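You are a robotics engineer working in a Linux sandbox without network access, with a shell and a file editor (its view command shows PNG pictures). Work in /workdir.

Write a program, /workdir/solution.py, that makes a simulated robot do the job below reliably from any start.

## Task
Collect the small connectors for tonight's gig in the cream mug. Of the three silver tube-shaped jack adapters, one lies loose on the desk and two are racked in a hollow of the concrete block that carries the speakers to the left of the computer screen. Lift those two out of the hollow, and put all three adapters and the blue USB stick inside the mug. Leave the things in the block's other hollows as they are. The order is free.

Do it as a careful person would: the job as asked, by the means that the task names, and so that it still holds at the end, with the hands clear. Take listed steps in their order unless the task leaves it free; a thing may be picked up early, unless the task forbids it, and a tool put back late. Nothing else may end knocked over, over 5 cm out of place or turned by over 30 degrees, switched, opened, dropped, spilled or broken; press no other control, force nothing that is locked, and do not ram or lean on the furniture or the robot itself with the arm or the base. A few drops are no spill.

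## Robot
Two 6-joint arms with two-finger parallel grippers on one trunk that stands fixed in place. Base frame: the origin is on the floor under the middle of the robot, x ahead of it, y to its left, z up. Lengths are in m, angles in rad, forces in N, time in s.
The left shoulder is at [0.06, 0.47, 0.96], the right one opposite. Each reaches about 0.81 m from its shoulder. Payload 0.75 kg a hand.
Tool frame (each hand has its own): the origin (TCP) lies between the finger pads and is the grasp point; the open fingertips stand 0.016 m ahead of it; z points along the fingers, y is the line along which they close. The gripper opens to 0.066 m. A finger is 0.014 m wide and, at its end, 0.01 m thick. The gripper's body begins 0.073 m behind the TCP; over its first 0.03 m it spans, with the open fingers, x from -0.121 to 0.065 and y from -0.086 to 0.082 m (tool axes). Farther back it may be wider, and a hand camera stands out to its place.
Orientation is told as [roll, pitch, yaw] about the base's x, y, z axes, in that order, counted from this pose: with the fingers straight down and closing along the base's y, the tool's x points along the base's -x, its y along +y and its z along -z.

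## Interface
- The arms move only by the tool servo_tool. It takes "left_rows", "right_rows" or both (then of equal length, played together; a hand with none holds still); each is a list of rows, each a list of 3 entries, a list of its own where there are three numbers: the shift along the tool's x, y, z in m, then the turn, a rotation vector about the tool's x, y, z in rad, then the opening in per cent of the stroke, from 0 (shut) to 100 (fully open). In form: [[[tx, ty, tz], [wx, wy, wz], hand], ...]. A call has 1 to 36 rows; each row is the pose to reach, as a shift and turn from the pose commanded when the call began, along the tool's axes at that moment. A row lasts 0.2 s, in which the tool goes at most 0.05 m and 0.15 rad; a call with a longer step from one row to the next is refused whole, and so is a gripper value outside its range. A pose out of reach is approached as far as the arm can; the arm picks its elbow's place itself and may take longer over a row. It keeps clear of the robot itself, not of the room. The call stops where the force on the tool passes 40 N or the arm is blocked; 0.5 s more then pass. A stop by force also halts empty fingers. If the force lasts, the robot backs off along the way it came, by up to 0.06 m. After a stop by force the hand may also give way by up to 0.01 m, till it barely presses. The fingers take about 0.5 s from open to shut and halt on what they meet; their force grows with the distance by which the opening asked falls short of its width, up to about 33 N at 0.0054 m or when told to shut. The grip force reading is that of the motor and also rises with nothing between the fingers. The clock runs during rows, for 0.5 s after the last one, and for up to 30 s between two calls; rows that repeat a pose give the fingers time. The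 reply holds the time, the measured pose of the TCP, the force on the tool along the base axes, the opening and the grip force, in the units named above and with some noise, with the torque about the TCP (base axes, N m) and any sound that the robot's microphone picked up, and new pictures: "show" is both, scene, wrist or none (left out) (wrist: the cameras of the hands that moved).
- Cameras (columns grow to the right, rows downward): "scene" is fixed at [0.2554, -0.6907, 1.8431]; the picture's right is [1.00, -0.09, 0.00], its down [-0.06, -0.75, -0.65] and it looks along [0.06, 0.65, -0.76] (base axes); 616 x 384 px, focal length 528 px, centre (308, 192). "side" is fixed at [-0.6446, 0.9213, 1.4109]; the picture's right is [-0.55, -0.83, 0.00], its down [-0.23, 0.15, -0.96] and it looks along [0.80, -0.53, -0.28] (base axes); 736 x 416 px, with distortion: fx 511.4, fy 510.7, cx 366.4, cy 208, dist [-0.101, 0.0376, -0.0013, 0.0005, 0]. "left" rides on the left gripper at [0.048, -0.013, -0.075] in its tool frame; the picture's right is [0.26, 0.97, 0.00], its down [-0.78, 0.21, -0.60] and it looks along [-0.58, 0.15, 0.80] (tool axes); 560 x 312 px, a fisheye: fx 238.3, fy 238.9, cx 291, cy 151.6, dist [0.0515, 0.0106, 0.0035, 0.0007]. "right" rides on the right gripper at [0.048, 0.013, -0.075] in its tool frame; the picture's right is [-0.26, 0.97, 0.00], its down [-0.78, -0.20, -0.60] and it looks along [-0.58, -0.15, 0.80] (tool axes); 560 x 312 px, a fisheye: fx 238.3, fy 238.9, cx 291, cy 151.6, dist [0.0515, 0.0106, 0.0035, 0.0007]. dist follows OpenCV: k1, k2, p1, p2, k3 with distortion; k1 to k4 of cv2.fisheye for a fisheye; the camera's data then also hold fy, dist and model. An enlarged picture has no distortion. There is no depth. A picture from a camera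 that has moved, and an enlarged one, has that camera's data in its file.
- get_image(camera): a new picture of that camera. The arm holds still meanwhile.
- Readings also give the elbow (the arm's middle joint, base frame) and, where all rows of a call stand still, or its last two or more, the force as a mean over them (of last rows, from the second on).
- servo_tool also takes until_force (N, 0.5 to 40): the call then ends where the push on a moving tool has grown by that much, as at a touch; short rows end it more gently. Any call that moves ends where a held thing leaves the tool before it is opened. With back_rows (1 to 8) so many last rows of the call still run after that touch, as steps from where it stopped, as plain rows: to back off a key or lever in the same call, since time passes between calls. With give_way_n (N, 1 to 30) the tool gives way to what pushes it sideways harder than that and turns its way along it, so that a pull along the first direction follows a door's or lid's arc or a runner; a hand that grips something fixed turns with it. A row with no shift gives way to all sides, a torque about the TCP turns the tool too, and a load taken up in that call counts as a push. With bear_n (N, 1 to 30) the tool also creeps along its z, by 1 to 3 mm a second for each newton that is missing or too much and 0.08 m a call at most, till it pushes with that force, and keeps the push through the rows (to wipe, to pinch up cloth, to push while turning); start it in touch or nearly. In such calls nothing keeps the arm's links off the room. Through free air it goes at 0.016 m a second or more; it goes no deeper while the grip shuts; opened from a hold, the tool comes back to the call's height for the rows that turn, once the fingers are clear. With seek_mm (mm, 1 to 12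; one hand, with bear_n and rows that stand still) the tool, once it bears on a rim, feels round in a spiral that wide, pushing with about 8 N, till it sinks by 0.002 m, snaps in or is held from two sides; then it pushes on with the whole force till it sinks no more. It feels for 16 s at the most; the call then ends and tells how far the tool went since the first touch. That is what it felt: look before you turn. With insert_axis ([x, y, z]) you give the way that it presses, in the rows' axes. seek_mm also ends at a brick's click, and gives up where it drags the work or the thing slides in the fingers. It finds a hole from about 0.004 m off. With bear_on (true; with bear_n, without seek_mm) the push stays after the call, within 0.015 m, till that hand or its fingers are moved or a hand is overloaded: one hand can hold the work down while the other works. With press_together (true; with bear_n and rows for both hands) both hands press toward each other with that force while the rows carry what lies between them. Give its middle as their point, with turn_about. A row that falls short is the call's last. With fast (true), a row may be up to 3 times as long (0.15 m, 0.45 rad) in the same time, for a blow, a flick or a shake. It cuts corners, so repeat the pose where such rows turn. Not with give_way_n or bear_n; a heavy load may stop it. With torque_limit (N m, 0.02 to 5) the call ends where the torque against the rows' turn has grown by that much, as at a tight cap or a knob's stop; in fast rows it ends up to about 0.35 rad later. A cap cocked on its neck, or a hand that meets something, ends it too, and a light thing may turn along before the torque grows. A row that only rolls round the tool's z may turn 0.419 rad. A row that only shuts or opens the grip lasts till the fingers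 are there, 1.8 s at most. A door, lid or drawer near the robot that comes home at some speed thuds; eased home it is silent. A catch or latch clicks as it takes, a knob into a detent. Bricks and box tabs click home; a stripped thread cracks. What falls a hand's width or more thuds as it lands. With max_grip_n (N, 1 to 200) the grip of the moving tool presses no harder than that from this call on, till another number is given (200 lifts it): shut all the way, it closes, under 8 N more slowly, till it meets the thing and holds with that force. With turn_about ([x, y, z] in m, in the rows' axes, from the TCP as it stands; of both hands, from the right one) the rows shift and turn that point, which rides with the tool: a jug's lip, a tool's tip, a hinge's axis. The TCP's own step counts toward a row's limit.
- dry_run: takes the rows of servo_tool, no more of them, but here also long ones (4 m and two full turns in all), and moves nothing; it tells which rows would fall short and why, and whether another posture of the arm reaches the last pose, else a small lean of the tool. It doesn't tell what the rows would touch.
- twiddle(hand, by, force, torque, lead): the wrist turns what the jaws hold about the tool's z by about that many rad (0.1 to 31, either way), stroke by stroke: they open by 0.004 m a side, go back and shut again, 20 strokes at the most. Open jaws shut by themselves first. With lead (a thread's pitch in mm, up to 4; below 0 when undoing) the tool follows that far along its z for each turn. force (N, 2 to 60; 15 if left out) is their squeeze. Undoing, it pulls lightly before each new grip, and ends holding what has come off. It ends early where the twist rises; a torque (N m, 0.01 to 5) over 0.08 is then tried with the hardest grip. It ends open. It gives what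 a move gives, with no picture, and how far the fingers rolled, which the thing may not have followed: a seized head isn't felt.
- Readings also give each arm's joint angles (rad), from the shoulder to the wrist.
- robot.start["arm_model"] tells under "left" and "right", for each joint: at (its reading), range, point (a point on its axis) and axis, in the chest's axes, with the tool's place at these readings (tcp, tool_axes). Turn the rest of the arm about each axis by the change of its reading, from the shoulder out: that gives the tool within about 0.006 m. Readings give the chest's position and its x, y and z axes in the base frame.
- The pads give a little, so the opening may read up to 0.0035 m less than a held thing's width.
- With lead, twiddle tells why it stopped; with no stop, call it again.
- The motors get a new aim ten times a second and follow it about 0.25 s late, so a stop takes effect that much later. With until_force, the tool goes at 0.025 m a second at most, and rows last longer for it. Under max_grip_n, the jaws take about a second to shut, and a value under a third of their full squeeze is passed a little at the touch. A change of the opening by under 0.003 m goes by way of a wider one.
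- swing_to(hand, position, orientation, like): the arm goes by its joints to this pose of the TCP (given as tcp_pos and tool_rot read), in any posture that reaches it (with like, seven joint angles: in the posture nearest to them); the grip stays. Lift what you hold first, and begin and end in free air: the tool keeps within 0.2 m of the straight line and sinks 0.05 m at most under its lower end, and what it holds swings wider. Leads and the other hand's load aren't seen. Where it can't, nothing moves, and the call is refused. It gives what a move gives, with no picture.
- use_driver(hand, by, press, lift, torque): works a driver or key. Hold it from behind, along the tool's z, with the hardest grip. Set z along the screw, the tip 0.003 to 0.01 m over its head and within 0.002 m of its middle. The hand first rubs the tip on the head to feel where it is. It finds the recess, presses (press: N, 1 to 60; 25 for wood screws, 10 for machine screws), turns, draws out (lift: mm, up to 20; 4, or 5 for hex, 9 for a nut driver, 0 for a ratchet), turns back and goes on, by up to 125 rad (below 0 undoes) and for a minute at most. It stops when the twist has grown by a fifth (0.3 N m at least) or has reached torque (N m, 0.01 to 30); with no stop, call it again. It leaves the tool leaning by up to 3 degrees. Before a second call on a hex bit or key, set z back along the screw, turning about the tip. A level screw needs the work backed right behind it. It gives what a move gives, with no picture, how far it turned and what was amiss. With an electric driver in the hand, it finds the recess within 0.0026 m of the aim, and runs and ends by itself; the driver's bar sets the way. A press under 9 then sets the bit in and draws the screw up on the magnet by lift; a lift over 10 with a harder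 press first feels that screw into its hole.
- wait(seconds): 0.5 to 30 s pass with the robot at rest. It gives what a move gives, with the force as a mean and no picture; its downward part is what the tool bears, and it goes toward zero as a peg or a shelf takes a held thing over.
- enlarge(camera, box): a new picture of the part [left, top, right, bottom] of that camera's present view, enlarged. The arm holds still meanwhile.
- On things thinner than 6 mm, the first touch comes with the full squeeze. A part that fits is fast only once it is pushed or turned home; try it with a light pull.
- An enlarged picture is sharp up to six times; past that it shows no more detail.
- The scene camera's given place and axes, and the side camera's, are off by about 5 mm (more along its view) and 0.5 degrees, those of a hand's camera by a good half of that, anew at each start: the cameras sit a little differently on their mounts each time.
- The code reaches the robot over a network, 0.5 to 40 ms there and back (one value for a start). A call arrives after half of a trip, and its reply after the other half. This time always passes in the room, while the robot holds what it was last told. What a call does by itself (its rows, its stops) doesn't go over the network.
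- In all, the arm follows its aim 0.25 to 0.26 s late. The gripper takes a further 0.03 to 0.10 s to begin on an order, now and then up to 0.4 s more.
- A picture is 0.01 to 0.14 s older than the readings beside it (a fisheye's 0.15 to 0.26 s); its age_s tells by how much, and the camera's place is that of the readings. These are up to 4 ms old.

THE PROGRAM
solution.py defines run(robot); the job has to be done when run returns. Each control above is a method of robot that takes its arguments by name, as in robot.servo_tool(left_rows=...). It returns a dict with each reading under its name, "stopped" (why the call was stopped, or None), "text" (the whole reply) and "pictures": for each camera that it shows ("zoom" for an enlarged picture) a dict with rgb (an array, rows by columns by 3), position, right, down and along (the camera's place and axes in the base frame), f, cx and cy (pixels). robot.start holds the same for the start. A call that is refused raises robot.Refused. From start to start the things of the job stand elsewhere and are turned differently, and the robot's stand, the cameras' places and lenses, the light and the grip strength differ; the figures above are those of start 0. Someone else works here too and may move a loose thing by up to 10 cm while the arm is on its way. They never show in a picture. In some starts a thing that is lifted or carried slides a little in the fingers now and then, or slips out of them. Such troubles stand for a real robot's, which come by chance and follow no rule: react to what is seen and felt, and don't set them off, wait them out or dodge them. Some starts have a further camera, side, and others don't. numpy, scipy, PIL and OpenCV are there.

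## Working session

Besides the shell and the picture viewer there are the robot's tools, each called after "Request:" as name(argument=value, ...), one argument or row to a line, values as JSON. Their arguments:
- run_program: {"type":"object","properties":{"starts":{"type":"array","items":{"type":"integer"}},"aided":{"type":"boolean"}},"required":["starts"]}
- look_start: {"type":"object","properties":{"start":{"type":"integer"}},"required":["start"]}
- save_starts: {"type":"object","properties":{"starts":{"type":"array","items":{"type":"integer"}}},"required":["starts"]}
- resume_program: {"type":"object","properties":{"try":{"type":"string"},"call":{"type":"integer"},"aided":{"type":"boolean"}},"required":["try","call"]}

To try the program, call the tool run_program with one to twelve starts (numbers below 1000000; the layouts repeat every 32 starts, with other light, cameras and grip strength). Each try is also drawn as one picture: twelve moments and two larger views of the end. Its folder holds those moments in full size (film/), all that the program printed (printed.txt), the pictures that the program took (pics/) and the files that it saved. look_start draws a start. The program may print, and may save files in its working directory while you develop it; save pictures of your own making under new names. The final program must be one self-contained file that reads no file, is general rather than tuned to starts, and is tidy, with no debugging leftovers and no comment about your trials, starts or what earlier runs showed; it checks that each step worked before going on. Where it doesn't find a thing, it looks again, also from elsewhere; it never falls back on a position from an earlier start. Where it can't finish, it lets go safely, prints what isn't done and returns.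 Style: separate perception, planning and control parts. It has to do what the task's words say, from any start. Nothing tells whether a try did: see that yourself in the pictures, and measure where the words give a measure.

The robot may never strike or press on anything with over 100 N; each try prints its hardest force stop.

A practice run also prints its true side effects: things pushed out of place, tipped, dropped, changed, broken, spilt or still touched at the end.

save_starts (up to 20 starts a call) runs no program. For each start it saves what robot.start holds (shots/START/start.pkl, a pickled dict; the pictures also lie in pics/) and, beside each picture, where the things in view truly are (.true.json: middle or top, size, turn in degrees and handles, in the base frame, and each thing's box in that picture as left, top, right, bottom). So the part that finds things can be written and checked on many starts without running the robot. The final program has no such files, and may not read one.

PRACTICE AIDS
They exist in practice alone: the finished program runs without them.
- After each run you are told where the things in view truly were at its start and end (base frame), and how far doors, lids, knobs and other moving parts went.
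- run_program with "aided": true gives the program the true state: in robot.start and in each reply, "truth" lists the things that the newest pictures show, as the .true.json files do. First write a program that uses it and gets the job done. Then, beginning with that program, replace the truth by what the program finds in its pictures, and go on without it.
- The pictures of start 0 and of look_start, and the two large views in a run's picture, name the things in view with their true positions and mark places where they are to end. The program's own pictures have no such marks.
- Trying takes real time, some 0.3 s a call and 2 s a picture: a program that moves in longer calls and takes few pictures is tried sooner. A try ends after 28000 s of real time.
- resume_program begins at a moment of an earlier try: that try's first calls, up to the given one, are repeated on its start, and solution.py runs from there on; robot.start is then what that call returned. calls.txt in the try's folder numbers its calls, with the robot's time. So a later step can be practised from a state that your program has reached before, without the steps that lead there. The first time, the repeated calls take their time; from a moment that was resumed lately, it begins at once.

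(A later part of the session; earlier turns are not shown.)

Request:
run_program(
  starts=[398,399,400,401,402,403,404,405,406,407,408,409],
)

```text
start 398: the program ran to its end; ended at 408 s after 224 calls; force stops 0; side effects: none; picture: runs/087_start398/film.png
truly, at the start (base frame, m): jack adapter middle [0.642, 0.283, 1.0], turned -58.0 degrees; mug middle [0.409, -0.044, 0.847], turned -131.0 degrees; jack adapter middle [0.664, 0.25, 1.0], turned -60.0 degrees; jack adapter middle [0.474, 0.13, 0.806], turned -90.0 degrees; usb stick middle [0.546, 0.07, 0.804], turned -90.0 degrees; ctrl key middle [0.44, -0.289, 0.807], slid to -0.0 (shut 0.0, open 0.002); fn key middle [0.439, -0.313, 0.807], slid to -0.0 (shut 0.0, open 0.002); shift key middle [0.458, -0.299, 0.809], slid to -0.0 (shut 0.0, open 0.002); caps key middle [0.476, -0.295, 0.81], slid to -0.0 (shut 0.0, open 0.002); alt key middle [0.439, -0.336, 0.807], slid to -0.0 (shut 0.0, open 0.002); tab key middle [0.494, -0.293, 0.812], slid to -0.0 (shut 0.0, open 0.002); z key middle [0.457, -0.329, 0.809], slid to -0.0 (shut 0.0, open 0.002); a key middle [0.475, -0.321, 0.81], slid to -0.0 (shut 0.0, open 0.002); piano g 2 key middle [0.392, -0.142, 0.73], turned to -0.0 degrees (shut 0.0, open 3.0); piano a 2 key middle [0.392, -0.167, 0.73], turned to -0.0 degrees (shut 0.0, open 3.0); interface mute button middle [0.575, -0.164, 0.836], slid to -0.0 (shut 0.0, open 0.002)
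truly, at the end (base frame, m): jack adapter middle [0.425, -0.02, 0.813], turned 77.0 degrees; mug middle [0.409, -0.044, 0.847], turned -131.0 degrees; jack adapter middle [0.429, -0.034, 0.813], turned -100.0 degrees; jack adapter middle [0.425, -0.03, 0.821], turned -119.0 degrees; usb stick middle [0.416, -0.044, 0.816], turned 79.0 degrees; recorder check button middle [0.564, 0.278, 0.875], slid to -0.0 (shut 0.0, open 0.002); recorder new button middle [0.56, 0.296, 0.875], slid to -0.0 (shut 0.0, open 0.002); recorder play button middle [0.568, 0.26, 0.875], slid to -0.0 (shut 0.0, open 0.002); recorder power button middle [0.556, 0.314, 0.875], slid to -0.0 (shut 0.0, open 0.002); recorder record button middle [0.572, 0.242, 0.875], slid to -0.0 (shut 0.0, open 0.002); portable recorder middle [0.588, 0.283, 0.848], turned -78.0 degrees; pocket tuner middle [0.711, 0.176, 1.013], turned -59.0 degrees; left key middle [0.433, -0.561, 0.807], slid to -0.0 (shut 0.0, open 0.002); down key middle [0.432, -0.58, 0.807], slid to -0.0 (shut 0.0, open 0.002); ctrl key middle [0.434, -0.529, 0.807], slid to -0.0 (shut 0.0, open 0.002); right key middle [0.432, -0.599, 0.807], slid to -0.0 (shut 0.0, open 0.002)
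truly, parts that move: ctrl key slides from 0 (shut) to 2 (open) mm: -0 at the start, -0 to -0 on the way, -0 at the end; fn key slides from 0 (shut) to 2 (open) mm: -0 at the start, -0 to -0 on the way, -0 at the end; shift key slides from 0 (shut) to 2 (open) mm: -0 at the start, -0 to -0 on the way, -0 at the end; caps key slides from 0 (shut) to 2 (open) mm: -0 at the start, -0 to -0 on the way, -0 at the end; alt key slides from 0 (shut) to 2 (open) mm: -0 at the start, -0 to -0 on the way, -0 at the end; tab key slides from 0 (shut) to 2 (open) mm: -0 at the start, -0 to -0 on the way, -0 at the end; z key slides from 0 (shut) to 2 (open) mm: -0 at the start, -0 to -0 on the way, -0 at the end; a key slides from 0 (shut) to 2 (open) mm: -0 at the start, -0 to -0 on the way, -0 at the end
A jack adapter is in the mug.
A jack adapter is in the mug.
A jack adapter is in the mug.
A USB stick is in the mug.
All four connectors are in the mug.

start 399: the program ran to its end; ended at 390 s after 216 calls; force stops 0; side effects: none; picture: runs/087_start399/film.png
truly, at the start (base frame, m): jack adapter middle [0.642, 0.283, 1.0], turned -58.0 degrees; mug middle [0.393, 0.007, 0.847], turned -74.0 degrees; jack adapter middle [0.664, 0.25, 1.0], turned -60.0 degrees; jack adapter middle [0.474, 0.13, 0.806], turned -90.0 degrees; usb stick middle [0.546, 0.07, 0.804], turned -90.0 degrees; floor lamp switch middle [0.585, 0.93, 0.991], turned to 24.0 degrees (shut 0.0, open 24.0); ctrl key middle [0.44, -0.289, 0.807], slid to -0.0 (shut 0.0, open 0.002); piano f 2 key middle [0.391, -0.119, 0.73], turned to -0.0 degrees (shut 0.0, open 3.0); piano e 2 key middle [0.392, -0.097, 0.73], turned to -0.0 degrees (shut 0.0, open 3.0); piano g 2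 key middle [0.392, -0.143, 0.73], turned to -0.0 degrees (shut 0.0, open 3.0); piano d 2 key middle [0.393, -0.072, 0.731], turned to -0.0 degrees (shut 0.0, open 3.0); piano a 2 key middle [0.392, -0.167, 0.73], turned to -0.0 degrees (shut 0.0, open 3.0); piano c 2 key middle [0.392, -0.048, 0.73], turned to -0.0 degrees (shut 0.0, open 3.0); piano b 2 key middle [0.391, -0.191, 0.73], turned to -0.0 degrees (shut 0.0, open 3.0); fn key middle [0.439, -0.313, 0.807], slid to -0.0 (shut 0.0, open 0.002); shift key middle [0.458, -0.299, 0.809], slid to -0.0 (shut 0.0, open 0.002)
truly, at the end (base frame, m): jack adapter middle [0.392, 0.041, 0.813], turned 82.0 degrees; mug middle [0.393, 0.007, 0.847], turned -74.0 degrees; jack adapter middle [0.387, -0.002, 0.831], turned 3.0 degrees; usb stick middle [0.388, 0.029, 0.821], turned -96.0 degrees; recorder new button middle [0.56, 0.296, 0.875], slid to -0.0 (shut 0.0, open 0.002); recorder power button middle [0.556, 0.314, 0.875], slid to -0.0 (shut 0.0, open 0.002); recorder check button middle [0.564, 0.278, 0.875], slid to -0.0 (shut 0.0, open 0.002); recorder play button middle [0.568, 0.26, 0.875], slid to -0.0 (shut 0.0, open 0.002); recorder record button middle [0.572, 0.242, 0.875], slid to -0.0 (shut 0.0, open 0.002); portable recorder middle [0.588, 0.283, 0.848], turned -78.0 degrees; pocket tuner middle [0.711, 0.176, 1.013], turned -59.0 degrees; left key middle [0.433, -0.561, 0.807], slid to -0.0 (shut 0.0, open 0.002); down key middle [0.432, -0.58, 0.807], slid to -0.0 (shut 0.0, open 0.002); ctrl key middle [0.433, -0.529, 0.807], slid to -0.0 (shut 0.0, open 0.002); right key middle [0.432, -0.599, 0.807], slid to -0.0 (shut 0.0, open 0.002); menu key middle [0.434, -0.499, 0.807], slid to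 -0.0 (shut 0.0, open 0.002)
truly, parts that move: floor lamp switch turns from 0 (shut) to 24 (open) degrees: 24 at the start, 24 to 24 on the way, 24 at the end; ctrl key slides from 0 (shut) to 2 (open) mm: -0 at the start, -0 to -0 on the way, -0 at the end; piano f 2 key turns from 0 (shut) to 3 (open) degrees: -0 at the start, -0 to -0 on the way, -0 at the end; piano e 2 key turns from 0 (shut) to 3 (open) degrees: -0 at the start, -0 to -0 on the way, -0 at the end; piano g 2 key turns from 0 (shut) to 3 (open) degrees: -0 at the start, -0 to -0 on the way, -0 at the end; piano d 2 key turns from 0 (shut) to 3 (open) degrees: -0 at the start, -0 to -0 on the way, -0 at the end; piano a 2 key turns from 0 (shut) to 3 (open) degrees: -0 at the start, -0 to -0 on the way, -0 at the end; piano c 2 key turns from 0 (shut) to 3 (open) degrees: -0 at the start, -0 to -0 on the way, -0 at the end
A jack adapter is in the mug.
A jack adapter is in the mug.
A jack adapter is in the mug.
A USB stick is in the mug.
All four connectors are in the mug.

start 400: the program ran to its end; ended at 405 s after 207 calls; force stops 0; side effects: none; picture: runs/087_start400/film.png
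truly, at the start (base frame, m): jack adapter middle [0.692, 0.633, 1.0], turned -58.0 degrees; mug middle [0.477, 0.374, 0.847], turned -111.0 degrees; jack adapter middle [0.714, 0.6, 1.0], turned -60.0 degrees; jack adapter middle [0.524, 0.48, 0.806], turned -90.0 degrees; usb stick middle [0.596, 0.42, 0.804], turned -90.0 degrees; synth c 3 key middle [0.454, -0.523, 0.834], turned to -0.0 degrees (shut 0.0, open 3.0); synth d 3 key middle [0.455, -0.546, 0.834], turned to -0.0 degrees (shut 0.0, open 3.0); synth e 3 key middle [0.454, -0.569, 0.834], turned to -0.0 degrees (shut 0.0, open 3.0); synth c sharp 3 key middle [0.492, -0.533, 0.841], turned to -0.0 degrees (shut 0.0, open 3.0); synth f 3 key middle [0.453, -0.588, 0.834], turned to -0.0 degrees (shut 0.0, open 3.0); synth d sharp 3 key middle [0.492, -0.559, 0.841], turned to -0.0 degrees (shut 0.0, open 3.0); synth g 3 key middle [0.454, -0.611, 0.834], turned to -0.0 degrees (shut 0.0, open 3.0); synth f sharp 3 key middle [0.492, -0.597, 0.841], turned to -0.0 degrees (shut 0.0, open 3.0); synth a 3 key middle [0.454, -0.633, 0.834], turned to -0.0 degrees (shut 0.0, open 3.0); wrist rest middle [0.496, -0.433, 0.812], turned -90.0 degrees; synth g sharp 3 key middle [0.492, -0.622, 0.841], turned to -0.0 degrees (shut 0.0, open 3.0)
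truly, at the end (base frame, m): jack adapter middle [0.488, 0.389, 0.812], turned -174.0 degrees; mug middle [0.477, 0.374, 0.847], turned -111.0 degrees; jack adapter middle [0.5, 0.399, 0.813], turned -161.0 degrees; jack adapter middle [0.479, 0.399, 0.815], turned 158.0 degrees; usb stick middle [0.475, 0.404, 0.823], turned -63.0 degrees; ctrl key middle [0.49, 0.061, 0.807], slid to -0.0 (shut 0.0, open 0.002); piano f 2 key middle [0.441, 0.231, 0.73], turned to -0.0 degrees (shut 0.0, open 3.0); piano e 2 key middle [0.442, 0.254, 0.73], turned to -0.0 degrees (shut 0.0, open 3.0); piano g 2 key middle [0.442, 0.208, 0.73], turned to -0.0 degrees (shut 0.0, open 3.0); piano d 2 key middle [0.443, 0.278, 0.731], turned to -0.0 degrees (shut 0.0, open 3.0); piano a 2 key middle [0.442, 0.183, 0.73], turned to -0.0 degrees (shut 0.0, open 3.0); piano c 2 key middle [0.442, 0.302, 0.73], turned to -0.0 degrees (shut 0.0, open 3.0); fn key middle [0.489, 0.037, 0.807], slid to -0.0 (shut 0.0, open 0.002); shift key middle [0.508, 0.051, 0.809], slid to -0.0 (shut 0.0, open 0.002); piano b 2 key middle [0.441, 0.16, 0.73], turned to -0.0 degrees (shut 0.0, open 3.0); piano c 3 key middle [0.442, 0.137, 0.73], turned to -0.0 degrees (shut 0.0, open 3.0)
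truly, parts that move: synth c 3 key turns from 0 (shut) to 3 (open) degrees: -0 at the start, -0 to -0 on the way, -0 at the end; synth d 3 key turns from 0 (shut) to 3 (open) degrees: -0 at the start, -0 to -0 on the way, -0 at the end; synth e 3 key turns from 0 (shut) to 3 (open) degrees: -0 at the start, -0 to -0 on the way, -0 at the end; synth c sharp 3 key turns from 0 (shut) to 3 (open) degrees: -0 at the start, -0 to -0 on the way, -0 at the end; synth f 3 key turns from 0 (shut) to 3 (open) degrees: -0 at the start, -0 to -0 on the way, -0 at the end; synth d sharp 3 key turns from 0 (shut) to 3 (open) degrees: -0 at the start, -0 to -0 on the way, -0 at the end; synth g 3 key turns from 0 (shut) to 3 (open) degrees: -0 at the start, -0 to -0 on the way, -0 at the end; synth f sharp 3 key turns from 0 (shut) to 3 (open) degrees: -0 at the start, -0 to -0 on the way, -0 at the end
A jack adapter is in the mug.
A jack adapter is in the mug.
Setback: the jack adapter is not where it was
A jack adapter is in the mug.
A USB stick is in the mug.
All four connectors are in the mug.

start 401: the program ran to its end; ended at 471 s after 249 calls; force stops 0; side effects: none; picture: runs/087_start401/film.png
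truly, at the start (base frame, m): jack adapter middle [0.642, 0.283, 1.0], turned -58.0 degrees; mug middle [0.415, 0.053, 0.847], turned 3.0 degrees; jack adapter middle [0.664, 0.25, 1.0], turned -60.0 degrees; jack adapter middle [0.474, 0.13, 0.806], turned -90.0 degrees; usb stick middle [0.546, 0.07, 0.804], turned -90.0 degrees; floor lamp switch middle [0.585, 0.93, 0.991], turned to 24.0 degrees (shut 0.0, open 24.0); piano d 2 key middle [0.393, -0.072, 0.731], turned to -0.0 degrees (shut 0.0, open 3.0); piano e 2 key middle [0.392, -0.097, 0.73], turned to -0.0 degrees (shut 0.0, open 3.0); piano c 2 key middle [0.392, -0.048, 0.73], turned to -0.0 degrees (shut 0.0, open 3.0); piano f 2 key middle [0.391, -0.119, 0.73], turned to -0.0 degrees (shut 0.0, open 3.0); piano g 2 key middle [0.392, -0.143, 0.73], turned to -0.0 degrees (shut 0.0, open 3.0); piano a 2 key middle [0.392, -0.167, 0.73], turned to -0.0 degrees (shut 0.0, open 3.0); ctrl key middle [0.44, -0.289, 0.807], slid to -0.0 (shut 0.0, open 0.002); piano b 2 key middle [0.391, -0.191, 0.73], turned to -0.0 degrees (shut 0.0, open 3.0); interface link button middle [0.575, -0.129, 0.836], slid to -0.0 (shut 0.0, open 0.002); piano c 3 key middle [0.392, -0.213, 0.73], turned to -0.0 degrees (shut 0.0, open 3.0)
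truly, at the end (base frame, m): jack adapter middle [0.406, 0.049, 0.812], turned -2.0 degrees; mug middle [0.411, 0.051, 0.847], turned 3.0 degrees; jack adapter middle [0.394, 0.041, 0.813], turned -7.0 degrees; jack adapter middle [0.387, 0.062, 0.812], turned 132.0 degrees; usb stick middle [0.397, 0.063, 0.82], turned -100.0 degrees; recorder power button middle [0.556, 0.314, 0.875], slid to -0.0 (shut 0.0, open 0.002); recorder new button middle [0.56, 0.296, 0.875], slid to -0.0 (shut 0.0, open 0.002); recorder check button middle [0.564, 0.278, 0.875], slid to -0.0 (shut 0.0, open 0.002); recorder play button middle [0.568, 0.26, 0.875], slid to -0.0 (shut 0.0, open 0.002); recorder record button middle [0.572, 0.242, 0.875], slid to -0.0 (shut 0.0, open 0.002); portable recorder middle [0.588, 0.283, 0.848], turned -78.0 degrees; pocket tuner middle [0.711, 0.176, 1.013], turned -59.0 degrees; left key middle [0.433, -0.561, 0.807], slid to -0.0 (shut 0.0, open 0.002); down key middle [0.432, -0.58, 0.807], slid to -0.0 (shut 0.0, open 0.002); ctrl key middle [0.433, -0.529, 0.807], slid to -0.0 (shut 0.0, open 0.002); right key middle [0.432, -0.599, 0.807], slid to -0.0 (shut 0.0, open 0.002)
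truly, parts that move: floor lamp switch turns from 0 (shut) to 24 (open) degrees: 24 at the start, 24 to 24 on the way, 24 at the end; piano d 2 key turns from 0 (shut) to 3 (open) degrees: -0 at the start, -0 to -0 on the way, -0 at the end; piano e 2 key turns from 0 (shut) to 3 (open) degrees: -0 at the start, -0 to -0 on the way, -0 at the end; piano c 2 key turns from 0 (shut) to 3 (open) degrees: -0 at the start, -0 to -0 on the way, -0 at the end; piano f 2 key turns from 0 (shut) to 3 (open) degrees: -0 at the start, -0 to -0 on the way, -0 at the end; piano g 2 key turns from 0 (shut) to 3 (open) degrees: -0 at the start, -0 to -0 on the way, -0 at the end; piano a 2 key turns from 0 (shut) to 3 (open) degrees: -0 at the start, -0 to -0 on the way, -0 at the end; ctrl key slides from 0 (shut) to 2 (open) mm: -0 at the start, -0 to -0 on the way, -0 at the end
A jack adapter is in the mug.
A jack adapter is in the mug.
A jack adapter is in the mug.
A USB stick is in the mug.
All four connectors are in the mug.

start 402: the program ran to its end; ended at 474 s after 235 calls; force stops 0; side effects: none; picture: runs/087_start402/film.png
truly, at the start (base frame, m): jack adapter middle [0.642, 0.333, 1.0], turned -58.0 degrees; mug middle [0.417, 0.019, 0.847], turned 95.0 degrees; jack adapter middle [0.664, 0.3, 1.0], turned -60.0 degrees; jack adapter middle [0.474, 0.18, 0.806], turned -90.0 degrees; usb stick middle [0.546, 0.12, 0.804], turned -90.0 degrees; ctrl key middle [0.44, -0.239, 0.807], slid to -0.0 (shut 0.0, open 0.002); fn key middle [0.439, -0.263, 0.807], slid to -0.0 (shut 0.0, open 0.002); shift key middle [0.458, -0.249, 0.809], slid to -0.0 (shut 0.0, open 0.002); caps key middle [0.476, -0.245, 0.81], slid to -0.0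 (shut 0.0, open 0.002); piano g 2 key middle [0.392, -0.093, 0.73], turned to -0.0 degrees (shut 0.0, open 3.0); piano a 2 key middle [0.392, -0.117, 0.73], turned to -0.0 degrees (shut 0.0, open 3.0); piano f 2 key middle [0.391, -0.069, 0.73], turned to -0.0 degrees (shut 0.0, open 3.0); alt key middle [0.439, -0.286, 0.807], slid to -0.0 (shut 0.0, open 0.002); piano b 2 key middle [0.391, -0.141, 0.73], turned to -0.0 degrees (shut 0.0, open 3.0); piano e 2 key middle [0.392, -0.047, 0.73], turned to -0.0 degrees (shut 0.0, open 3.0); piano c 3 key middle [0.392, -0.163, 0.73], turned to -0.0 degrees (shut 0.0, open 3.0)
truly, at the end (base frame, m): jack adapter middle [0.434, 0.079, 0.812], turned 4.0 degrees; mug middle [0.427, 0.101, 0.847], turned 99.0 degrees; jack adapter middle [0.422, 0.08, 0.812], turned -7.0 degrees; jack adapter middle [0.447, 0.086, 0.813], turned -174.0 degrees; usb stick middle [0.423, 0.096, 0.818], turned 124.0 degrees; recorder record button middle [0.572, 0.292, 0.875], slid to -0.0 (shut 0.0, open 0.002); recorder play button middle [0.568, 0.31, 0.875], slid to -0.0 (shut 0.0, open 0.002); recorder check button middle [0.564, 0.328, 0.875], slid to -0.0 (shut 0.0, open 0.002); recorder new button middle [0.56, 0.346, 0.875], slid to -0.0 (shut 0.0, open 0.002); recorder power button middle [0.556, 0.364, 0.875], slid to -0.0 (shut 0.0, open 0.002); portable recorder middle [0.588, 0.333, 0.848], turned -78.0 degrees; pocket tuner middle [0.711, 0.226, 1.013], turned -59.0 degrees; right key middle [0.432, -0.549, 0.807], slid to -0.0 (shut 0.0, open 0.002); pad 0 key middle [0.431, -0.581, 0.807], slid to -0.0 (shut 0.0, open 0.002); down key middle [0.432, -0.53, 0.807], slid to -0.0 (shut 0.0, open 0.002); left key middle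 [0.433, -0.511, 0.807], slid to -0.0 (shut 0.0, open 0.002)
truly, parts that move: ctrl key slides from 0 (shut) to 2 (open) mm: -0 at the start, -0 to -0 on the way, -0 at the end; fn key slides from 0 (shut) to 2 (open) mm: -0 at the start, -0 to -0 on the way, -0 at the end; shift key slides from 0 (shut) to 2 (open) mm: -0 at the start, -0 to -0 on the way, -0 at the end; caps key slides from 0 (shut) to 2 (open) mm: -0 at the start, -0 to -0 on the way, -0 at the end; piano g 2 key turns from 0 (shut) to 3 (open) degrees: -0 at the start, -0 to -0 on the way, -0 at the end; piano a 2 key turns from 0 (shut) to 3 (open) degrees: -0 at the start, -0 to -0 on the way, -0 at the end; piano f 2 key turns from 0 (shut) to 3 (open) degrees: -0 at the start, -0 to -0 on the way, -0 at the end; alt key slides from 0 (shut) to 2 (open) mm: -0 at the start, -0 to -0 on the way, -0 at the end
A jack adapter is in the mug.
A jack adapter is in the mug.
A jack adapter is in the mug.
A USB stick is in the mug.
All four connectors are in the mug.

start 403: the program ran to its end; ended at 376 s after 200 calls; force stops 0; side effects: none; picture: runs/087_start403/film.png
truly, at the start (base frame, m): jack adapter middle [0.642, 0.283, 1.0], turned -58.0 degrees; mug middle [0.399, -0.004, 0.847], turned -4.0 degrees; jack adapter middle [0.664, 0.25, 1.0], turned -60.0 degrees; jack adapter middle [0.474, 0.13, 0.806], turned -90.0 degrees; usb stick middle [0.546, 0.07, 0.804], turned -90.0 degrees; ctrl key middle [0.44, -0.289, 0.807], slid to -0.0 (shut 0.0, open 0.002); fn key middle [0.439, -0.313, 0.807], slid to -0.0 (shut 0.0, open 0.002); shift key middle [0.458, -0.299, 0.809], slid to -0.0 (shut 0.0, open 0.002); caps key middle [0.476, -0.295,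 0.81], slid to -0.0 (shut 0.0, open 0.002); alt key middle [0.439, -0.336, 0.807], slid to -0.0 (shut 0.0, open 0.002); z key middle [0.457, -0.329, 0.809], slid to -0.0 (shut 0.0, open 0.002); tab key middle [0.494, -0.293, 0.812], slid to -0.0 (shut 0.0, open 0.002); a key middle [0.475, -0.321, 0.81], slid to -0.0 (shut 0.0, open 0.002); tick key middle [0.512, -0.289, 0.814], slid to -0.0 (shut 0.0, open 0.002); x key middle [0.456, -0.348, 0.809], slid to -0.0 (shut 0.0, open 0.002); q key middle [0.494, -0.316, 0.812], slid to -0.0 (shut 0.0, open 0.002)
truly, at the end (base frame, m): jack adapter middle [0.387, 0.006, 0.812], turned 37.0 degrees; mug middle [0.399, -0.004, 0.847], turned -4.0 degrees; jack adapter middle [0.374, -0.019, 0.813], turned -119.0 degrees; jack adapter middle [0.385, -0.009, 0.813], turned -136.0 degrees; usb stick middle [0.381, -0.001, 0.823], turned -95.0 degrees; recorder new button middle [0.56, 0.296, 0.875], slid to -0.0 (shut 0.0, open 0.002); recorder power button middle [0.556, 0.314, 0.875], slid to -0.0 (shut 0.0, open 0.002); recorder check button middle [0.564, 0.278, 0.875], slid to -0.0 (shut 0.0, open 0.002); recorder play button middle [0.568, 0.26, 0.875], slid to -0.0 (shut 0.0, open 0.002); recorder record button middle [0.572, 0.242, 0.875], slid to -0.0 (shut 0.0, open 0.002); portable recorder middle [0.588, 0.283, 0.848], turned -78.0 degrees; pocket tuner middle [0.711, 0.176, 1.013], turned -59.0 degrees; left key middle [0.433, -0.561, 0.807], slid to -0.0 (shut 0.0, open 0.002); ctrl key middle [0.434, -0.529, 0.807], slid to -0.0 (shut 0.0, open 0.002); down key middle [0.432, -0.58, 0.807], slid to -0.0 (shut 0.0, open 0.002); right key middle [0.432, -0.599, 0.807], slid to -0.0 (shut 0.0, open 0.002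)
truly, parts that move: ctrl key slides from 0 (shut) to 2 (open) mm: -0 at the start, -0 to -0 on the way, -0 at the end; fn key slides from 0 (shut) to 2 (open) mm: -0 at the start, -0 to -0 on the way, -0 at the end; shift key slides from 0 (shut) to 2 (open) mm: -0 at the start, -0 to -0 on the way, -0 at the end; caps key slides from 0 (shut) to 2 (open) mm: -0 at the start, -0 to -0 on the way, -0 at the end; alt key slides from 0 (shut) to 2 (open) mm: -0 at the start, -0 to -0 on the way, -0 at the end; z key slides from 0 (shut) to 2 (open) mm: -0 at the start, -0 to -0 on the way, -0 at the end; tab key slides from 0 (shut) to 2 (open) mm: -0 at the start, -0 to -0 on the way, -0 at the end; a key slides from 0 (shut) to 2 (open) mm: -0 at the start, -0 to -0 on the way, -0 at the end
A jack adapter is in the mug.
A jack adapter is in the mug.
A jack adapter is in the mug.
A USB stick is in the mug.
All four connectors are in the mug.

start 404: the program ran to its end; ended at 478 s after 259 calls; force stops 0; side effects: none; picture: runs/087_start404/film.png
truly, at the start (base frame, m): jack adapter middle [0.742, 0.383, 1.0], turned -58.0 degrees; mug middle [0.556, 0.077, 0.847], turned 113.0 degrees; jack adapter middle [0.764, 0.35, 1.0], turned -60.0 degrees; jack adapter middle [0.574, 0.23, 0.806], turned -90.0 degrees; usb stick middle [0.646, 0.17, 0.804], turned -90.0 degrees; down key middle [0.532, -0.48, 0.807], slid to -0.0 (shut 0.0, open 0.002); left key middle [0.533, -0.461, 0.807], slid to -0.0 (shut 0.0, open 0.002); right key middle [0.532, -0.499, 0.807], slid to -0.0 (shut 0.0, open 0.002); ctrl key middle [0.534, -0.429, 0.807], slid to -0.0 (shut 0.0, open 0.002); pad 0 key middle [0.531, -0.531, 0.807], slid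 to -0.0 (shut 0.0, open 0.002); menu key middle [0.534, -0.399, 0.807], slid to -0.0 (shut 0.0, open 0.002); pad dot key middle [0.53, -0.559, 0.807], slid to -0.0 (shut 0.0, open 0.002); up key middle [0.55, -0.48, 0.809], slid to -0.0 (shut 0.0, open 0.002); alt key middle [0.535, -0.375, 0.807], slid to -0.0 (shut 0.0, open 0.002); shift key middle [0.552, -0.427, 0.809], slid to -0.0 (shut 0.0, open 0.002); pad 1 key middle [0.549, -0.522, 0.809], slid to -0.0 (shut 0.0, open 0.002)
truly, at the end (base frame, m): jack adapter middle [0.559, 0.069, 0.812], turned 47.0 degrees; mug middle [0.549, 0.075, 0.847], turned 124.0 degrees; jack adapter middle [0.559, 0.043, 0.813], turned -97.0 degrees; jack adapter middle [0.55, 0.063, 0.813], turned -122.0 degrees; usb stick middle [0.568, 0.071, 0.819], turned -117.0 degrees; recorder record button middle [0.672, 0.342, 0.875], slid to -0.0 (shut 0.0, open 0.002); recorder play button middle [0.668, 0.36, 0.875], slid to -0.0 (shut 0.0, open 0.002); recorder check button middle [0.664, 0.378, 0.875], slid to -0.0 (shut 0.0, open 0.002); recorder new button middle [0.66, 0.396, 0.875], slid to -0.0 (shut 0.0, open 0.002); recorder power button middle [0.656, 0.414, 0.875], slid to -0.0 (shut 0.0, open 0.002); piano c 2 key middle [0.492, 0.052, 0.73], turned to -0.0 degrees (shut 0.0, open 3.0); piano d 2 key middle [0.493, 0.028, 0.731], turned to -0.0 degrees (shut 0.0, open 3.0); portable recorder middle [0.688, 0.383, 0.848], turned -78.0 degrees
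truly, parts that move: down key slides from 0 (shut) to 2 (open) mm: -0 at the start, -0 to -0 on the way, -0 at the end; left key slides from 0 (shut) to 2 (open) mm: -0 at the start, -0 to -0 on the way, -0 at the end; right key slides from 0 (shut) to 2 (open) mm: -0 at the start, -0 to -0 on the way, -0 at the end; ctrl key slides from 0 (shut) to 2 (open) mm: -0 at the start, -0 to -0 on the way, -0 at the end; pad 0 key slides from 0 (shut) to 2 (open) mm: -0 at the start, -0 to -0 on the way, -0 at the end; menu key slides from 0 (shut) to 2 (open) mm: -0 at the start, -0 to -0 on the way, -0 at the end; pad dot key slides from 0 (shut) to 2 (open) mm: -0 at the start, -0 to -0 on the way, -0 at the end; up key slides from 0 (shut) to 2 (open) mm: -0 at the start, -0 to -0 on the way, -0 at the end
A jack adapter is in the mug.
A jack adapter is in the mug.
A jack adapter is in the mug.
A USB stick is in the mug.
All four connectors are in the mug.

start 405: the program ran to its end; ended at 505 s after 268 calls; force stops 0; side effects: none; picture: runs/087_start405/film.png
truly, at the start (base frame, m): jack adapter middle [0.592, 0.283, 1.0], turned -58.0 degrees; mug middle [0.403, -0.078, 0.847], turned 169.0 degrees; jack adapter middle [0.614, 0.25, 1.0], turned -60.0 degrees; jack adapter middle [0.424, 0.13, 0.806], turned -90.0 degrees; usb stick middle [0.496, 0.07, 0.804], turned -90.0 degrees; ctrl key middle [0.39, -0.289, 0.807], slid to -0.0 (shut 0.0, open 0.002); shift key middle [0.408, -0.299, 0.809], slid to -0.0 (shut 0.0, open 0.002); fn key middle [0.389, -0.313, 0.807], slid to -0.0 (shut 0.0, open 0.002); caps key middle [0.426, -0.295, 0.81], slid to -0.0 (shut 0.0, open 0.002); tab key middle [0.444, -0.293, 0.812],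 slid to -0.0 (shut 0.0, open 0.002); floor lamp switch middle [0.535, 0.93, 0.991], turned to 24.0 degrees (shut 0.0, open 24.0); alt key middle [0.389, -0.336, 0.807], slid to -0.0 (shut 0.0, open 0.002); z key middle [0.407, -0.329, 0.809], slid to -0.0 (shut 0.0, open 0.002); a key middle [0.425, -0.321, 0.81], slid to -0.0 (shut 0.0, open 0.002); tick key middle [0.462, -0.289, 0.814], slid to -0.0 (shut 0.0, open 0.002); q key middle [0.443, -0.316, 0.812], slid to -0.0 (shut 0.0, open 0.002)
truly, at the end (base frame, m): jack adapter middle [0.428, -0.087, 0.813], turned 1.0 degrees; mug middle [0.402, -0.076, 0.847], turned 164.0 degrees; jack adapter middle [0.409, -0.079, 0.812], turned -150.0 degrees; jack adapter middle [0.41, -0.084, 0.817], turned 138.0 degrees; usb stick middle [0.431, -0.084, 0.835], turned 22.0 degrees; recorder new button middle [0.51, 0.296, 0.875], slid to -0.0 (shut 0.0, open 0.002); recorder check button middle [0.514, 0.278, 0.875], slid to -0.0 (shut 0.0, open 0.002); recorder power button middle [0.506, 0.314, 0.875], slid to -0.0 (shut 0.0, open 0.002); recorder play button middle [0.518, 0.26, 0.875], slid to -0.0 (shut 0.0, open 0.002); recorder record button middle [0.522, 0.242, 0.875], slid to -0.0 (shut 0.0, open 0.002); portable recorder middle [0.538, 0.283, 0.848], turned -78.0 degrees; pocket tuner middle [0.661, 0.176, 1.013], turned -59.0 degrees; left key middle [0.383, -0.561, 0.807], slid to -0.0 (shut 0.0, open 0.002); ctrl key middle [0.383, -0.529, 0.807], slid to -0.0 (shut 0.0, open 0.002); down key middle [0.382, -0.58, 0.807], slid to -0.0 (shut 0.0, open 0.002); right key middle [0.382, -0.599, 0.807], slid to -0.0 (shut 0.0, open 0.002)
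truly, parts that move: ctrl key slides from 0 (shut) to 2 (open) mm: -0 at the start, -0 to -0 on the way, -0 at the end; shift key slides from 0 (shut) to 2 (open) mm: -0 at the start, -0 to -0 on the way, -0 at the end; fn key slides from 0 (shut) to 2 (open) mm: -0 at the start, -0 to -0 on the way, -0 at the end; caps key slides from 0 (shut) to 2 (open) mm: -0 at the start, -0 to -0 on the way, -0 at the end; tab key slides from 0 (shut) to 2 (open) mm: -0 at the start, -0 to -0 on the way, -0 at the end; floor lamp switch turns from 0 (shut) to 24 (open) degrees: 24 at the start, 24 to 24 on the way, 24 at the end; alt key slides from 0 (shut) to 2 (open) mm: -0 at the start, -0 to -0 on the way, -0 at the end; z key slides from 0 (shut) to 2 (open) mm: -0 at the start, -0 to -0 on the way, -0 at the end
A jack adapter is in the mug.
A jack adapter is in the mug.
A jack adapter is in the mug.
Setback: the USB stick is not where it was
A USB stick is in the mug.
All four connectors are in the mug.

start 406: the program ran to its end; ended at 370 s after 199 calls; force stops 0; side effects: none; picture: runs/087_start406/film.png
truly, at the start (base frame, m): jack adapter middle [0.692, 0.333, 1.0], turned -58.0 degrees; mug middle [0.471, 0.029, 0.847], turned 159.0 degrees; jack adapter middle [0.714, 0.3, 1.0], turned -60.0 degrees; jack adapter middle [0.524, 0.18, 0.806], turned -90.0 degrees; usb stick middle [0.596, 0.12, 0.804], turned -90.0 degrees; ctrl key middle [0.49, -0.239, 0.807], slid to -0.0 (shut 0.0, open 0.002); fn key middle [0.489, -0.263, 0.807], slid to -0.0 (shut 0.0, open 0.002); shift key middle [0.508, -0.249, 0.809], slid to -0.0 (shut 0.0, open 0.002); alt key middle [0.489, -0.286, 0.807], slid to -0.0 (shut 0.0, open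 0.002); piano a 2 key middle [0.442, -0.117, 0.73], turned to -0.0 degrees (shut 0.0, open 3.0); piano b 2 key middle [0.441, -0.141, 0.73], turned to -0.0 degrees (shut 0.0, open 3.0); piano g 2 key middle [0.442, -0.093, 0.73], turned to -0.0 degrees (shut 0.0, open 3.0); piano c 3 key middle [0.442, -0.163, 0.73], turned to -0.0 degrees (shut 0.0, open 3.0); piano f 2 key middle [0.441, -0.069, 0.73], turned to -0.0 degrees (shut 0.0, open 3.0); caps key middle [0.526, -0.245, 0.81], slid to -0.0 (shut 0.0, open 0.002); z key middle [0.507, -0.279, 0.809], slid to -0.0 (shut 0.0, open 0.002)
truly, at the end (base frame, m): jack adapter middle [0.486, 0.04, 0.813], turned -81.0 degrees; mug middle [0.471, 0.029, 0.847], turned 159.0 degrees; jack adapter middle [0.497, 0.025, 0.813], turned -87.0 degrees; jack adapter middle [0.473, 0.013, 0.813], turned -141.0 degrees; usb stick middle [0.489, 0.025, 0.823], turned -118.0 degrees; recorder play button middle [0.618, 0.31, 0.875], slid to -0.0 (shut 0.0, open 0.002); recorder record button middle [0.622, 0.292, 0.875], slid to -0.0 (shut 0.0, open 0.002); recorder check button middle [0.614, 0.328, 0.875], slid to -0.0 (shut 0.0, open 0.002); recorder new button middle [0.61, 0.346, 0.875], slid to -0.0 (shut 0.0, open 0.002); recorder power button middle [0.606, 0.364, 0.875], slid to -0.0 (shut 0.0, open 0.002); portable recorder middle [0.638, 0.333, 0.848], turned -78.0 degrees; pocket tuner middle [0.761, 0.226, 1.013], turned -59.0 degrees; piano c 2 key middle [0.442, 0.002, 0.73], turned to -0.0 degrees (shut 0.0, open 3.0); right key middle [0.482, -0.549, 0.807], slid to -0.0 (shut 0.0, open 0.002); pad 0 key middle [0.481, -0.581, 0.807], slid to -0.0 (shut 0.0, open 0.002); down key middle [0.482, -0.53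, 0.807], slid to -0.0 (shut 0.0, open 0.002)
truly, parts that move: ctrl key slides from 0 (shut) to 2 (open) mm: -0 at the start, -0 to -0 on the way, -0 at the end; fn key slides from 0 (shut) to 2 (open) mm: -0 at the start, -0 to -0 on the way, -0 at the end; shift key slides from 0 (shut) to 2 (open) mm: -0 at the start, -0 to -0 on the way, -0 at the end; alt key slides from 0 (shut) to 2 (open) mm: -0 at the start, -0 to -0 on the way, -0 at the end; piano a 2 key turns from 0 (shut) to 3 (open) degrees: -0 at the start, -0 to -0 on the way, -0 at the end; piano b 2 key turns from 0 (shut) to 3 (open) degrees: -0 at the start, -0 to -0 on the way, -0 at the end; piano g 2 key turns from 0 (shut) to 3 (open) degrees: -0 at the start, -0 to -0 on the way, -0 at the end; piano c 3 key turns from 0 (shut) to 3 (open) degrees: -0 at the start, -0 to -0 on the way, -0 at the end
A jack adapter is in the mug.
A jack adapter is in the mug.
A jack adapter is in the mug.
A USB stick is in the mug.
All four connectors are in the mug.

start 407: the program ran to its end; ended at 418 s after 228 calls; force stops 0; side effects: none; picture: runs/087_start407/film.png
truly, at the start (base frame, m): jack adapter middle [0.642, 0.283, 1.0], turned -58.0 degrees; mug middle [0.446, -0.023, 0.847], turned 128.0 degrees; jack adapter middle [0.664, 0.25, 1.0], turned -60.0 degrees; jack adapter middle [0.474, 0.13, 0.806], turned -90.0 degrees; usb stick middle [0.546, 0.07, 0.804], turned -90.0 degrees; ctrl key middle [0.44, -0.289, 0.807], slid to -0.0 (shut 0.0, open 0.002); piano f 2 key middle [0.391, -0.119, 0.73], turned to -0.0 degrees (shut 0.0, open 3.0); piano e 2 key middle [0.392, -0.097, 0.73], turned to -0.0 degrees (shut 0.0, open 3.0); piano g 2 key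 middle [0.392, -0.143, 0.73], turned to -0.0 degrees (shut 0.0, open 3.0); piano d 2 key middle [0.393, -0.072, 0.731], turned to -0.0 degrees (shut 0.0, open 3.0); fn key middle [0.439, -0.313, 0.807], slid to -0.0 (shut 0.0, open 0.002); shift key middle [0.458, -0.299, 0.809], slid to -0.0 (shut 0.0, open 0.002); piano a 2 key middle [0.392, -0.167, 0.73], turned to -0.0 degrees (shut 0.0, open 3.0); piano c 2 key middle [0.392, -0.048, 0.73], turned to -0.0 degrees (shut 0.0, open 3.0); piano b 2 key middle [0.391, -0.191, 0.73], turned to -0.0 degrees (shut 0.0, open 3.0); caps key middle [0.476, -0.295, 0.81], slid to -0.0 (shut 0.0, open 0.002)
truly, at the end (base frame, m): jack adapter middle [0.443, -0.043, 0.813], turned -154.0 degrees; mug middle [0.446, -0.023, 0.847], turned 128.0 degrees; usb stick middle [0.471, -0.038, 0.819], turned -18.0 degrees; recorder new button middle [0.56, 0.296, 0.875], slid to -0.0 (shut 0.0, open 0.002); recorder power button middle [0.556, 0.314, 0.875], slid to -0.0 (shut 0.0, open 0.002); recorder check button middle [0.564, 0.278, 0.875], slid to -0.0 (shut 0.0, open 0.002); recorder play button middle [0.568, 0.26, 0.875], slid to -0.0 (shut 0.0, open 0.002); recorder record button middle [0.572, 0.242, 0.875], slid to -0.0 (shut 0.0, open 0.002); portable recorder middle [0.588, 0.283, 0.848], turned -78.0 degrees; pocket tuner middle [0.711, 0.176, 1.013], turned -59.0 degrees; left key middle [0.433, -0.561, 0.807], slid to -0.0 (shut 0.0, open 0.002); down key middle [0.432, -0.58, 0.807], slid to -0.0 (shut 0.0, open 0.002); ctrl key middle [0.433, -0.529, 0.807], slid to -0.0 (shut 0.0, open 0.002); right key middle [0.432, -0.599, 0.807], slid to -0.0 (shut 0.0, open 0.002); menu key middle [0.434, -0.499, 0.807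], slid to -0.0 (shut 0.0, open 0.002); pad 0 key middle [0.431, -0.631, 0.807], slid to -0.0 (shut 0.0, open 0.002)
truly, parts that move: ctrl key slides from 0 (shut) to 2 (open) mm: -0 at the start, -0 to -0 on the way, -0 at the end; piano f 2 key turns from 0 (shut) to 3 (open) degrees: -0 at the start, -0 to -0 on the way, -0 at the end; piano e 2 key turns from 0 (shut) to 3 (open) degrees: -0 at the start, -0 to -0 on the way, -0 at the end; piano g 2 key turns from 0 (shut) to 3 (open) degrees: -0 at the start, -0 to -0 on the way, -0 at the end; piano d 2 key turns from 0 (shut) to 3 (open) degrees: -0 at the start, -0 to -0 on the way, -0 at the end; fn key slides from 0 (shut) to 2 (open) mm: -0 at the start, -0 to -0 on the way, -0 at the end; shift key slides from 0 (shut) to 2 (open) mm: -0 at the start, -0 to -0 on the way, -0 at the end; piano a 2 key turns from 0 (shut) to 3 (open) degrees: -0 at the start, -0 to -0 on the way, -0 at the end
A jack adapter is in the mug.
A jack adapter is in the mug.
A jack adapter is in the mug.
A USB stick is in the mug.
All four connectors are in the mug.

start 408: the program ran to its end; ended at 366 s after 191 calls; force stops 0; side effects: none; picture: runs/087_start408/film.png
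truly, at the start (base frame, m): jack adapter middle [0.592, 0.233, 1.0], turned -58.0 degrees; mug middle [0.375, -0.115, 0.847], turned -18.0 degrees; jack adapter middle [0.614, 0.2, 1.0], turned -60.0 degrees; jack adapter middle [0.424, 0.08, 0.806], turned -90.0 degrees; usb stick middle [0.496, 0.02, 0.804], turned -90.0 degrees; floor lamp switch middle [0.535, 0.88, 0.991], turned to 24.0 degrees (shut 0.0, open 24.0); controller trim a knob middle [0.544, -0.387, 0.869], turned to 135.0 degrees (shut 0.0, open 270.0); ctrl key middle [0.39, -0.339, 0.807], slid to -0.0 (shut 0.0, open 0.002); shift key middle [0.408, -0.349, 0.809], slid to -0.0 (shut 0.0, open 0.002); fn key middle [0.389, -0.363, 0.807], slid to -0.0 (shut 0.0, open 0.002); controller trim b knob middle [0.543, -0.411, 0.869], turned to 150.0 degrees (shut 0.0, open 270.0); caps key middle [0.426, -0.345, 0.81], slid to -0.0 (shut 0.0, open 0.002); z key middle [0.407, -0.379, 0.809], slid to -0.0 (shut 0.0, open 0.002); controller daw button middle [0.581, -0.377, 0.893], slid to -0.0 (shut 0.0, open 0.002); alt key middle [0.389, -0.386, 0.807], slid to -0.0 (shut 0.0, open 0.002); a key middle [0.425, -0.371, 0.81], slid to -0.0 (shut 0.0, open 0.002)
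truly, at the end (base frame, m): jack adapter middle [0.347, -0.086, 0.831], turned 47.0 degrees; mug middle [0.375, -0.116, 0.847], turned -18.0 degrees; jack adapter middle [0.343, -0.116, 0.812], turned -161.0 degrees; jack adapter middle [0.374, -0.113, 0.813], turned 156.0 degrees; usb stick middle [0.357, -0.113, 0.816], turned -27.0 degrees; recorder power button middle [0.506, 0.264, 0.875], slid to -0.0 (shut 0.0, open 0.002); recorder new button middle [0.51, 0.246, 0.875], slid to -0.0 (shut 0.0, open 0.002); recorder check button middle [0.514, 0.228, 0.875], slid to -0.0 (shut 0.0, open 0.002); recorder play button middle [0.518, 0.21, 0.875], slid to -0.0 (shut 0.0, open 0.002); recorder record button middle [0.522, 0.192, 0.875], slid to -0.0 (shut 0.0, open 0.002); portable recorder middle [0.538, 0.233, 0.848], turned -78.0 degrees; pocket tuner middle [0.661, 0.126, 1.013], turned -59.0 degrees; menu key middle [0.384, -0.549, 0.807], slid to -0.0 (shut 0.0, open 0.002); ctrl key middle [0.383, -0.579, 0.807], slid to -0.0 (shut 0.0, open 0.002); alt key middle [0.385, -0.525, 0.807], slid to -0.0 (shut 0.0, open 0.002); left key middle [0.383, -0.611, 0.807], slid to -0.0 (shut 0.0, open 0.002)
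truly, parts that move: floor lamp switch turns from 0 (shut) to 24 (open) degrees: 24 at the start, 24 to 24 on the way, 24 at the end; controller trim a knob turns from 0 (shut) to 270 (open) degrees: 135 at the start, 135 to 135 on the way, 135 at the end; ctrl key slides from 0 (shut) to 2 (open) mm: -0 at the start, -0 to -0 on the way, -0 at the end; shift key slides from 0 (shut) to 2 (open) mm: -0 at the start, -0 to -0 on the way, -0 at the end; fn key slides from 0 (shut) to 2 (open) mm: -0 at the start, -0 to -0 on the way, -0 at the end; controller trim b knob turns from 0 (shut) to 270 (open) degrees: 150 at the start, 150 to 150 on the way, 150 at the end; caps key slides from 0 (shut) to 2 (open) mm: -0 at the start, -0 to -0 on the way, -0 at the end; z key slides from 0 (shut) to 2 (open) mm: -0 at the start, -0 to -0 on the way, -0 at the end
A jack adapter is in the mug.
A jack adapter is in the mug.
A jack adapter is in the mug.
A USB stick is in the mug.
All four connectors are in the mug.

start 409: the program ran to its end; ended at 382 s after 204 calls; force stops 0; side effects: none; picture: runs/087_start409/film.png
truly, at the start (base frame, m): jack adapter middle [0.692, 0.283, 1.0], turned -58.0 degrees; mug middle [0.48, -0.059, 0.847], turned 102.0 degrees; jack adapter middle [0.714, 0.25, 1.0], turned -60.0 degrees; jack adapter middle [0.524, 0.13, 0.806], turned -90.0 degrees; usb stick middle [0.596, 0.07, 0.804], turned -90.0 degrees; ctrl key middle [0.49, -0.289, 0.807], slid to -0.0 (shut 0.0, open 0.002); fn key middle [0.489, -0.313, 0.807], slid to -0.0 (shut 0.0, open 0.002); shift key middle [0.508, -0.299, 0.809], slid to -0.0 (shut 0.0, open 0.002); alt key middle [0.489, -0.336, 0.807], slid to -0.0 (shut 0.0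, open 0.002); caps key middle [0.526, -0.295, 0.81], slid to -0.0 (shut 0.0, open 0.002); z key middle [0.507, -0.329, 0.809], slid to -0.0 (shut 0.0, open 0.002); piano b 2 key middle [0.441, -0.19, 0.73], turned to -0.0 degrees (shut 0.0, open 3.0); piano a 2 key middle [0.442, -0.167, 0.73], turned to -0.0 degrees (shut 0.0, open 3.0); a key middle [0.525, -0.321, 0.81], slid to -0.0 (shut 0.0, open 0.002); tab key middle [0.544, -0.293, 0.812], slid to -0.0 (shut 0.0, open 0.002); piano g 2 key middle [0.442, -0.142, 0.73], turned to -0.0 degrees (shut 0.0, open 3.0)
truly, at the end (base frame, m): jack adapter middle [0.494, -0.062, 0.813], turned 62.0 degrees; mug middle [0.48, -0.059, 0.847], turned 102.0 degrees; jack adapter middle [0.484, -0.084, 0.813], turned -128.0 degrees; jack adapter middle [0.485, -0.069, 0.813], turned -120.0 degrees; usb stick middle [0.473, -0.089, 0.817], turned 54.0 degrees; recorder new button middle [0.61, 0.296, 0.875], slid to -0.0 (shut 0.0, open 0.002); recorder power button middle [0.606, 0.314, 0.875], slid to -0.0 (shut 0.0, open 0.002); recorder check button middle [0.614, 0.278, 0.875], slid to -0.0 (shut 0.0, open 0.002); recorder play button middle [0.618, 0.26, 0.875], slid to -0.0 (shut 0.0, open 0.002); recorder record button middle [0.622, 0.242, 0.875], slid to -0.0 (shut 0.0, open 0.002); portable recorder middle [0.638, 0.283, 0.848], turned -78.0 degrees; left key middle [0.483, -0.561, 0.807], slid to -0.0 (shut 0.0, open 0.002); down key middle [0.482, -0.58, 0.807], slid to -0.0 (shut 0.0, open 0.002); ctrl key middle [0.484, -0.529, 0.807], slid to -0.0 (shut 0.0, open 0.002); right key middle [0.482, -0.599, 0.807], slid to -0.0 (shut 0.0, open 0.002); pocket tuner middle [0.761, 0.176, 1.013], turned -59.0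 degrees
truly, parts that move: ctrl key slides from 0 (shut) to 2 (open) mm: -0 at the start, -0 to -0 on the way, -0 at the end; fn key slides from 0 (shut) to 2 (open) mm: -0 at the start, -0 to -0 on the way, -0 at the end; shift key slides from 0 (shut) to 2 (open) mm: -0 at the start, -0 to -0 on the way, -0 at the end; alt key slides from 0 (shut) to 2 (open) mm: -0 at the start, -0 to -0 on the way, -0 at the end; caps key slides from 0 (shut) to 2 (open) mm: -0 at the start, -0 to -0 on the way, -0 at the end; z key slides from 0 (shut) to 2 (open) mm: -0 at the start, -0 to -0 on the way, -0 at the end; piano b 2 key turns from 0 (shut) to 3 (open) degrees: -0 at the start, -0 to -0 on the way, -0 at the end; piano a 2 key turns from 0 (shut) to 3 (open) degrees: -0 at the start, -0 to -0 on the way, -0 at the end
A jack adapter is in the mug.
A jack adapter is in the mug.
A jack adapter is in the mug.
A USB stick is in the mug.
All four connectors are in the mug.
```

```bash
cd /workdir; ls runs | tail -15; ls runs/087_start407 runs/087_start407/pics | tail -40; cmp solution.py tmp/solution_c19.py && echo same; wc solution.py
```

```text
086_start381
086_start387
086_start394
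087_start398
087_start399
087_start400
087_start401
087_start402
087_start403
087_start404
087_start405
087_start406
087_start407
087_start408
087_start409
158_left.json
158_left.png
162_left.json
162_left.png
164_left.json
164_left.png
176_left.json
176_left.png
185_left.json
185_left.png
191_left.json
191_left.png
193_left.json
193_left.png
204_left.json
204_left.png
208_left.json
208_left.png
209_zoom.json
209_zoom.png
211_left.json
211_left.png
215_left.json
215_left.png
219_left.json
219_left.png
230_left.json
230_left.png
238_left.json
238_left.png
244_left.json
244_left.png
248_left.json
248_left.png
257_left.json
257_left.png
261_left.json
261_left.png
264_left.json
264_left.png
same
  2225  12486 106346 solution.py
```

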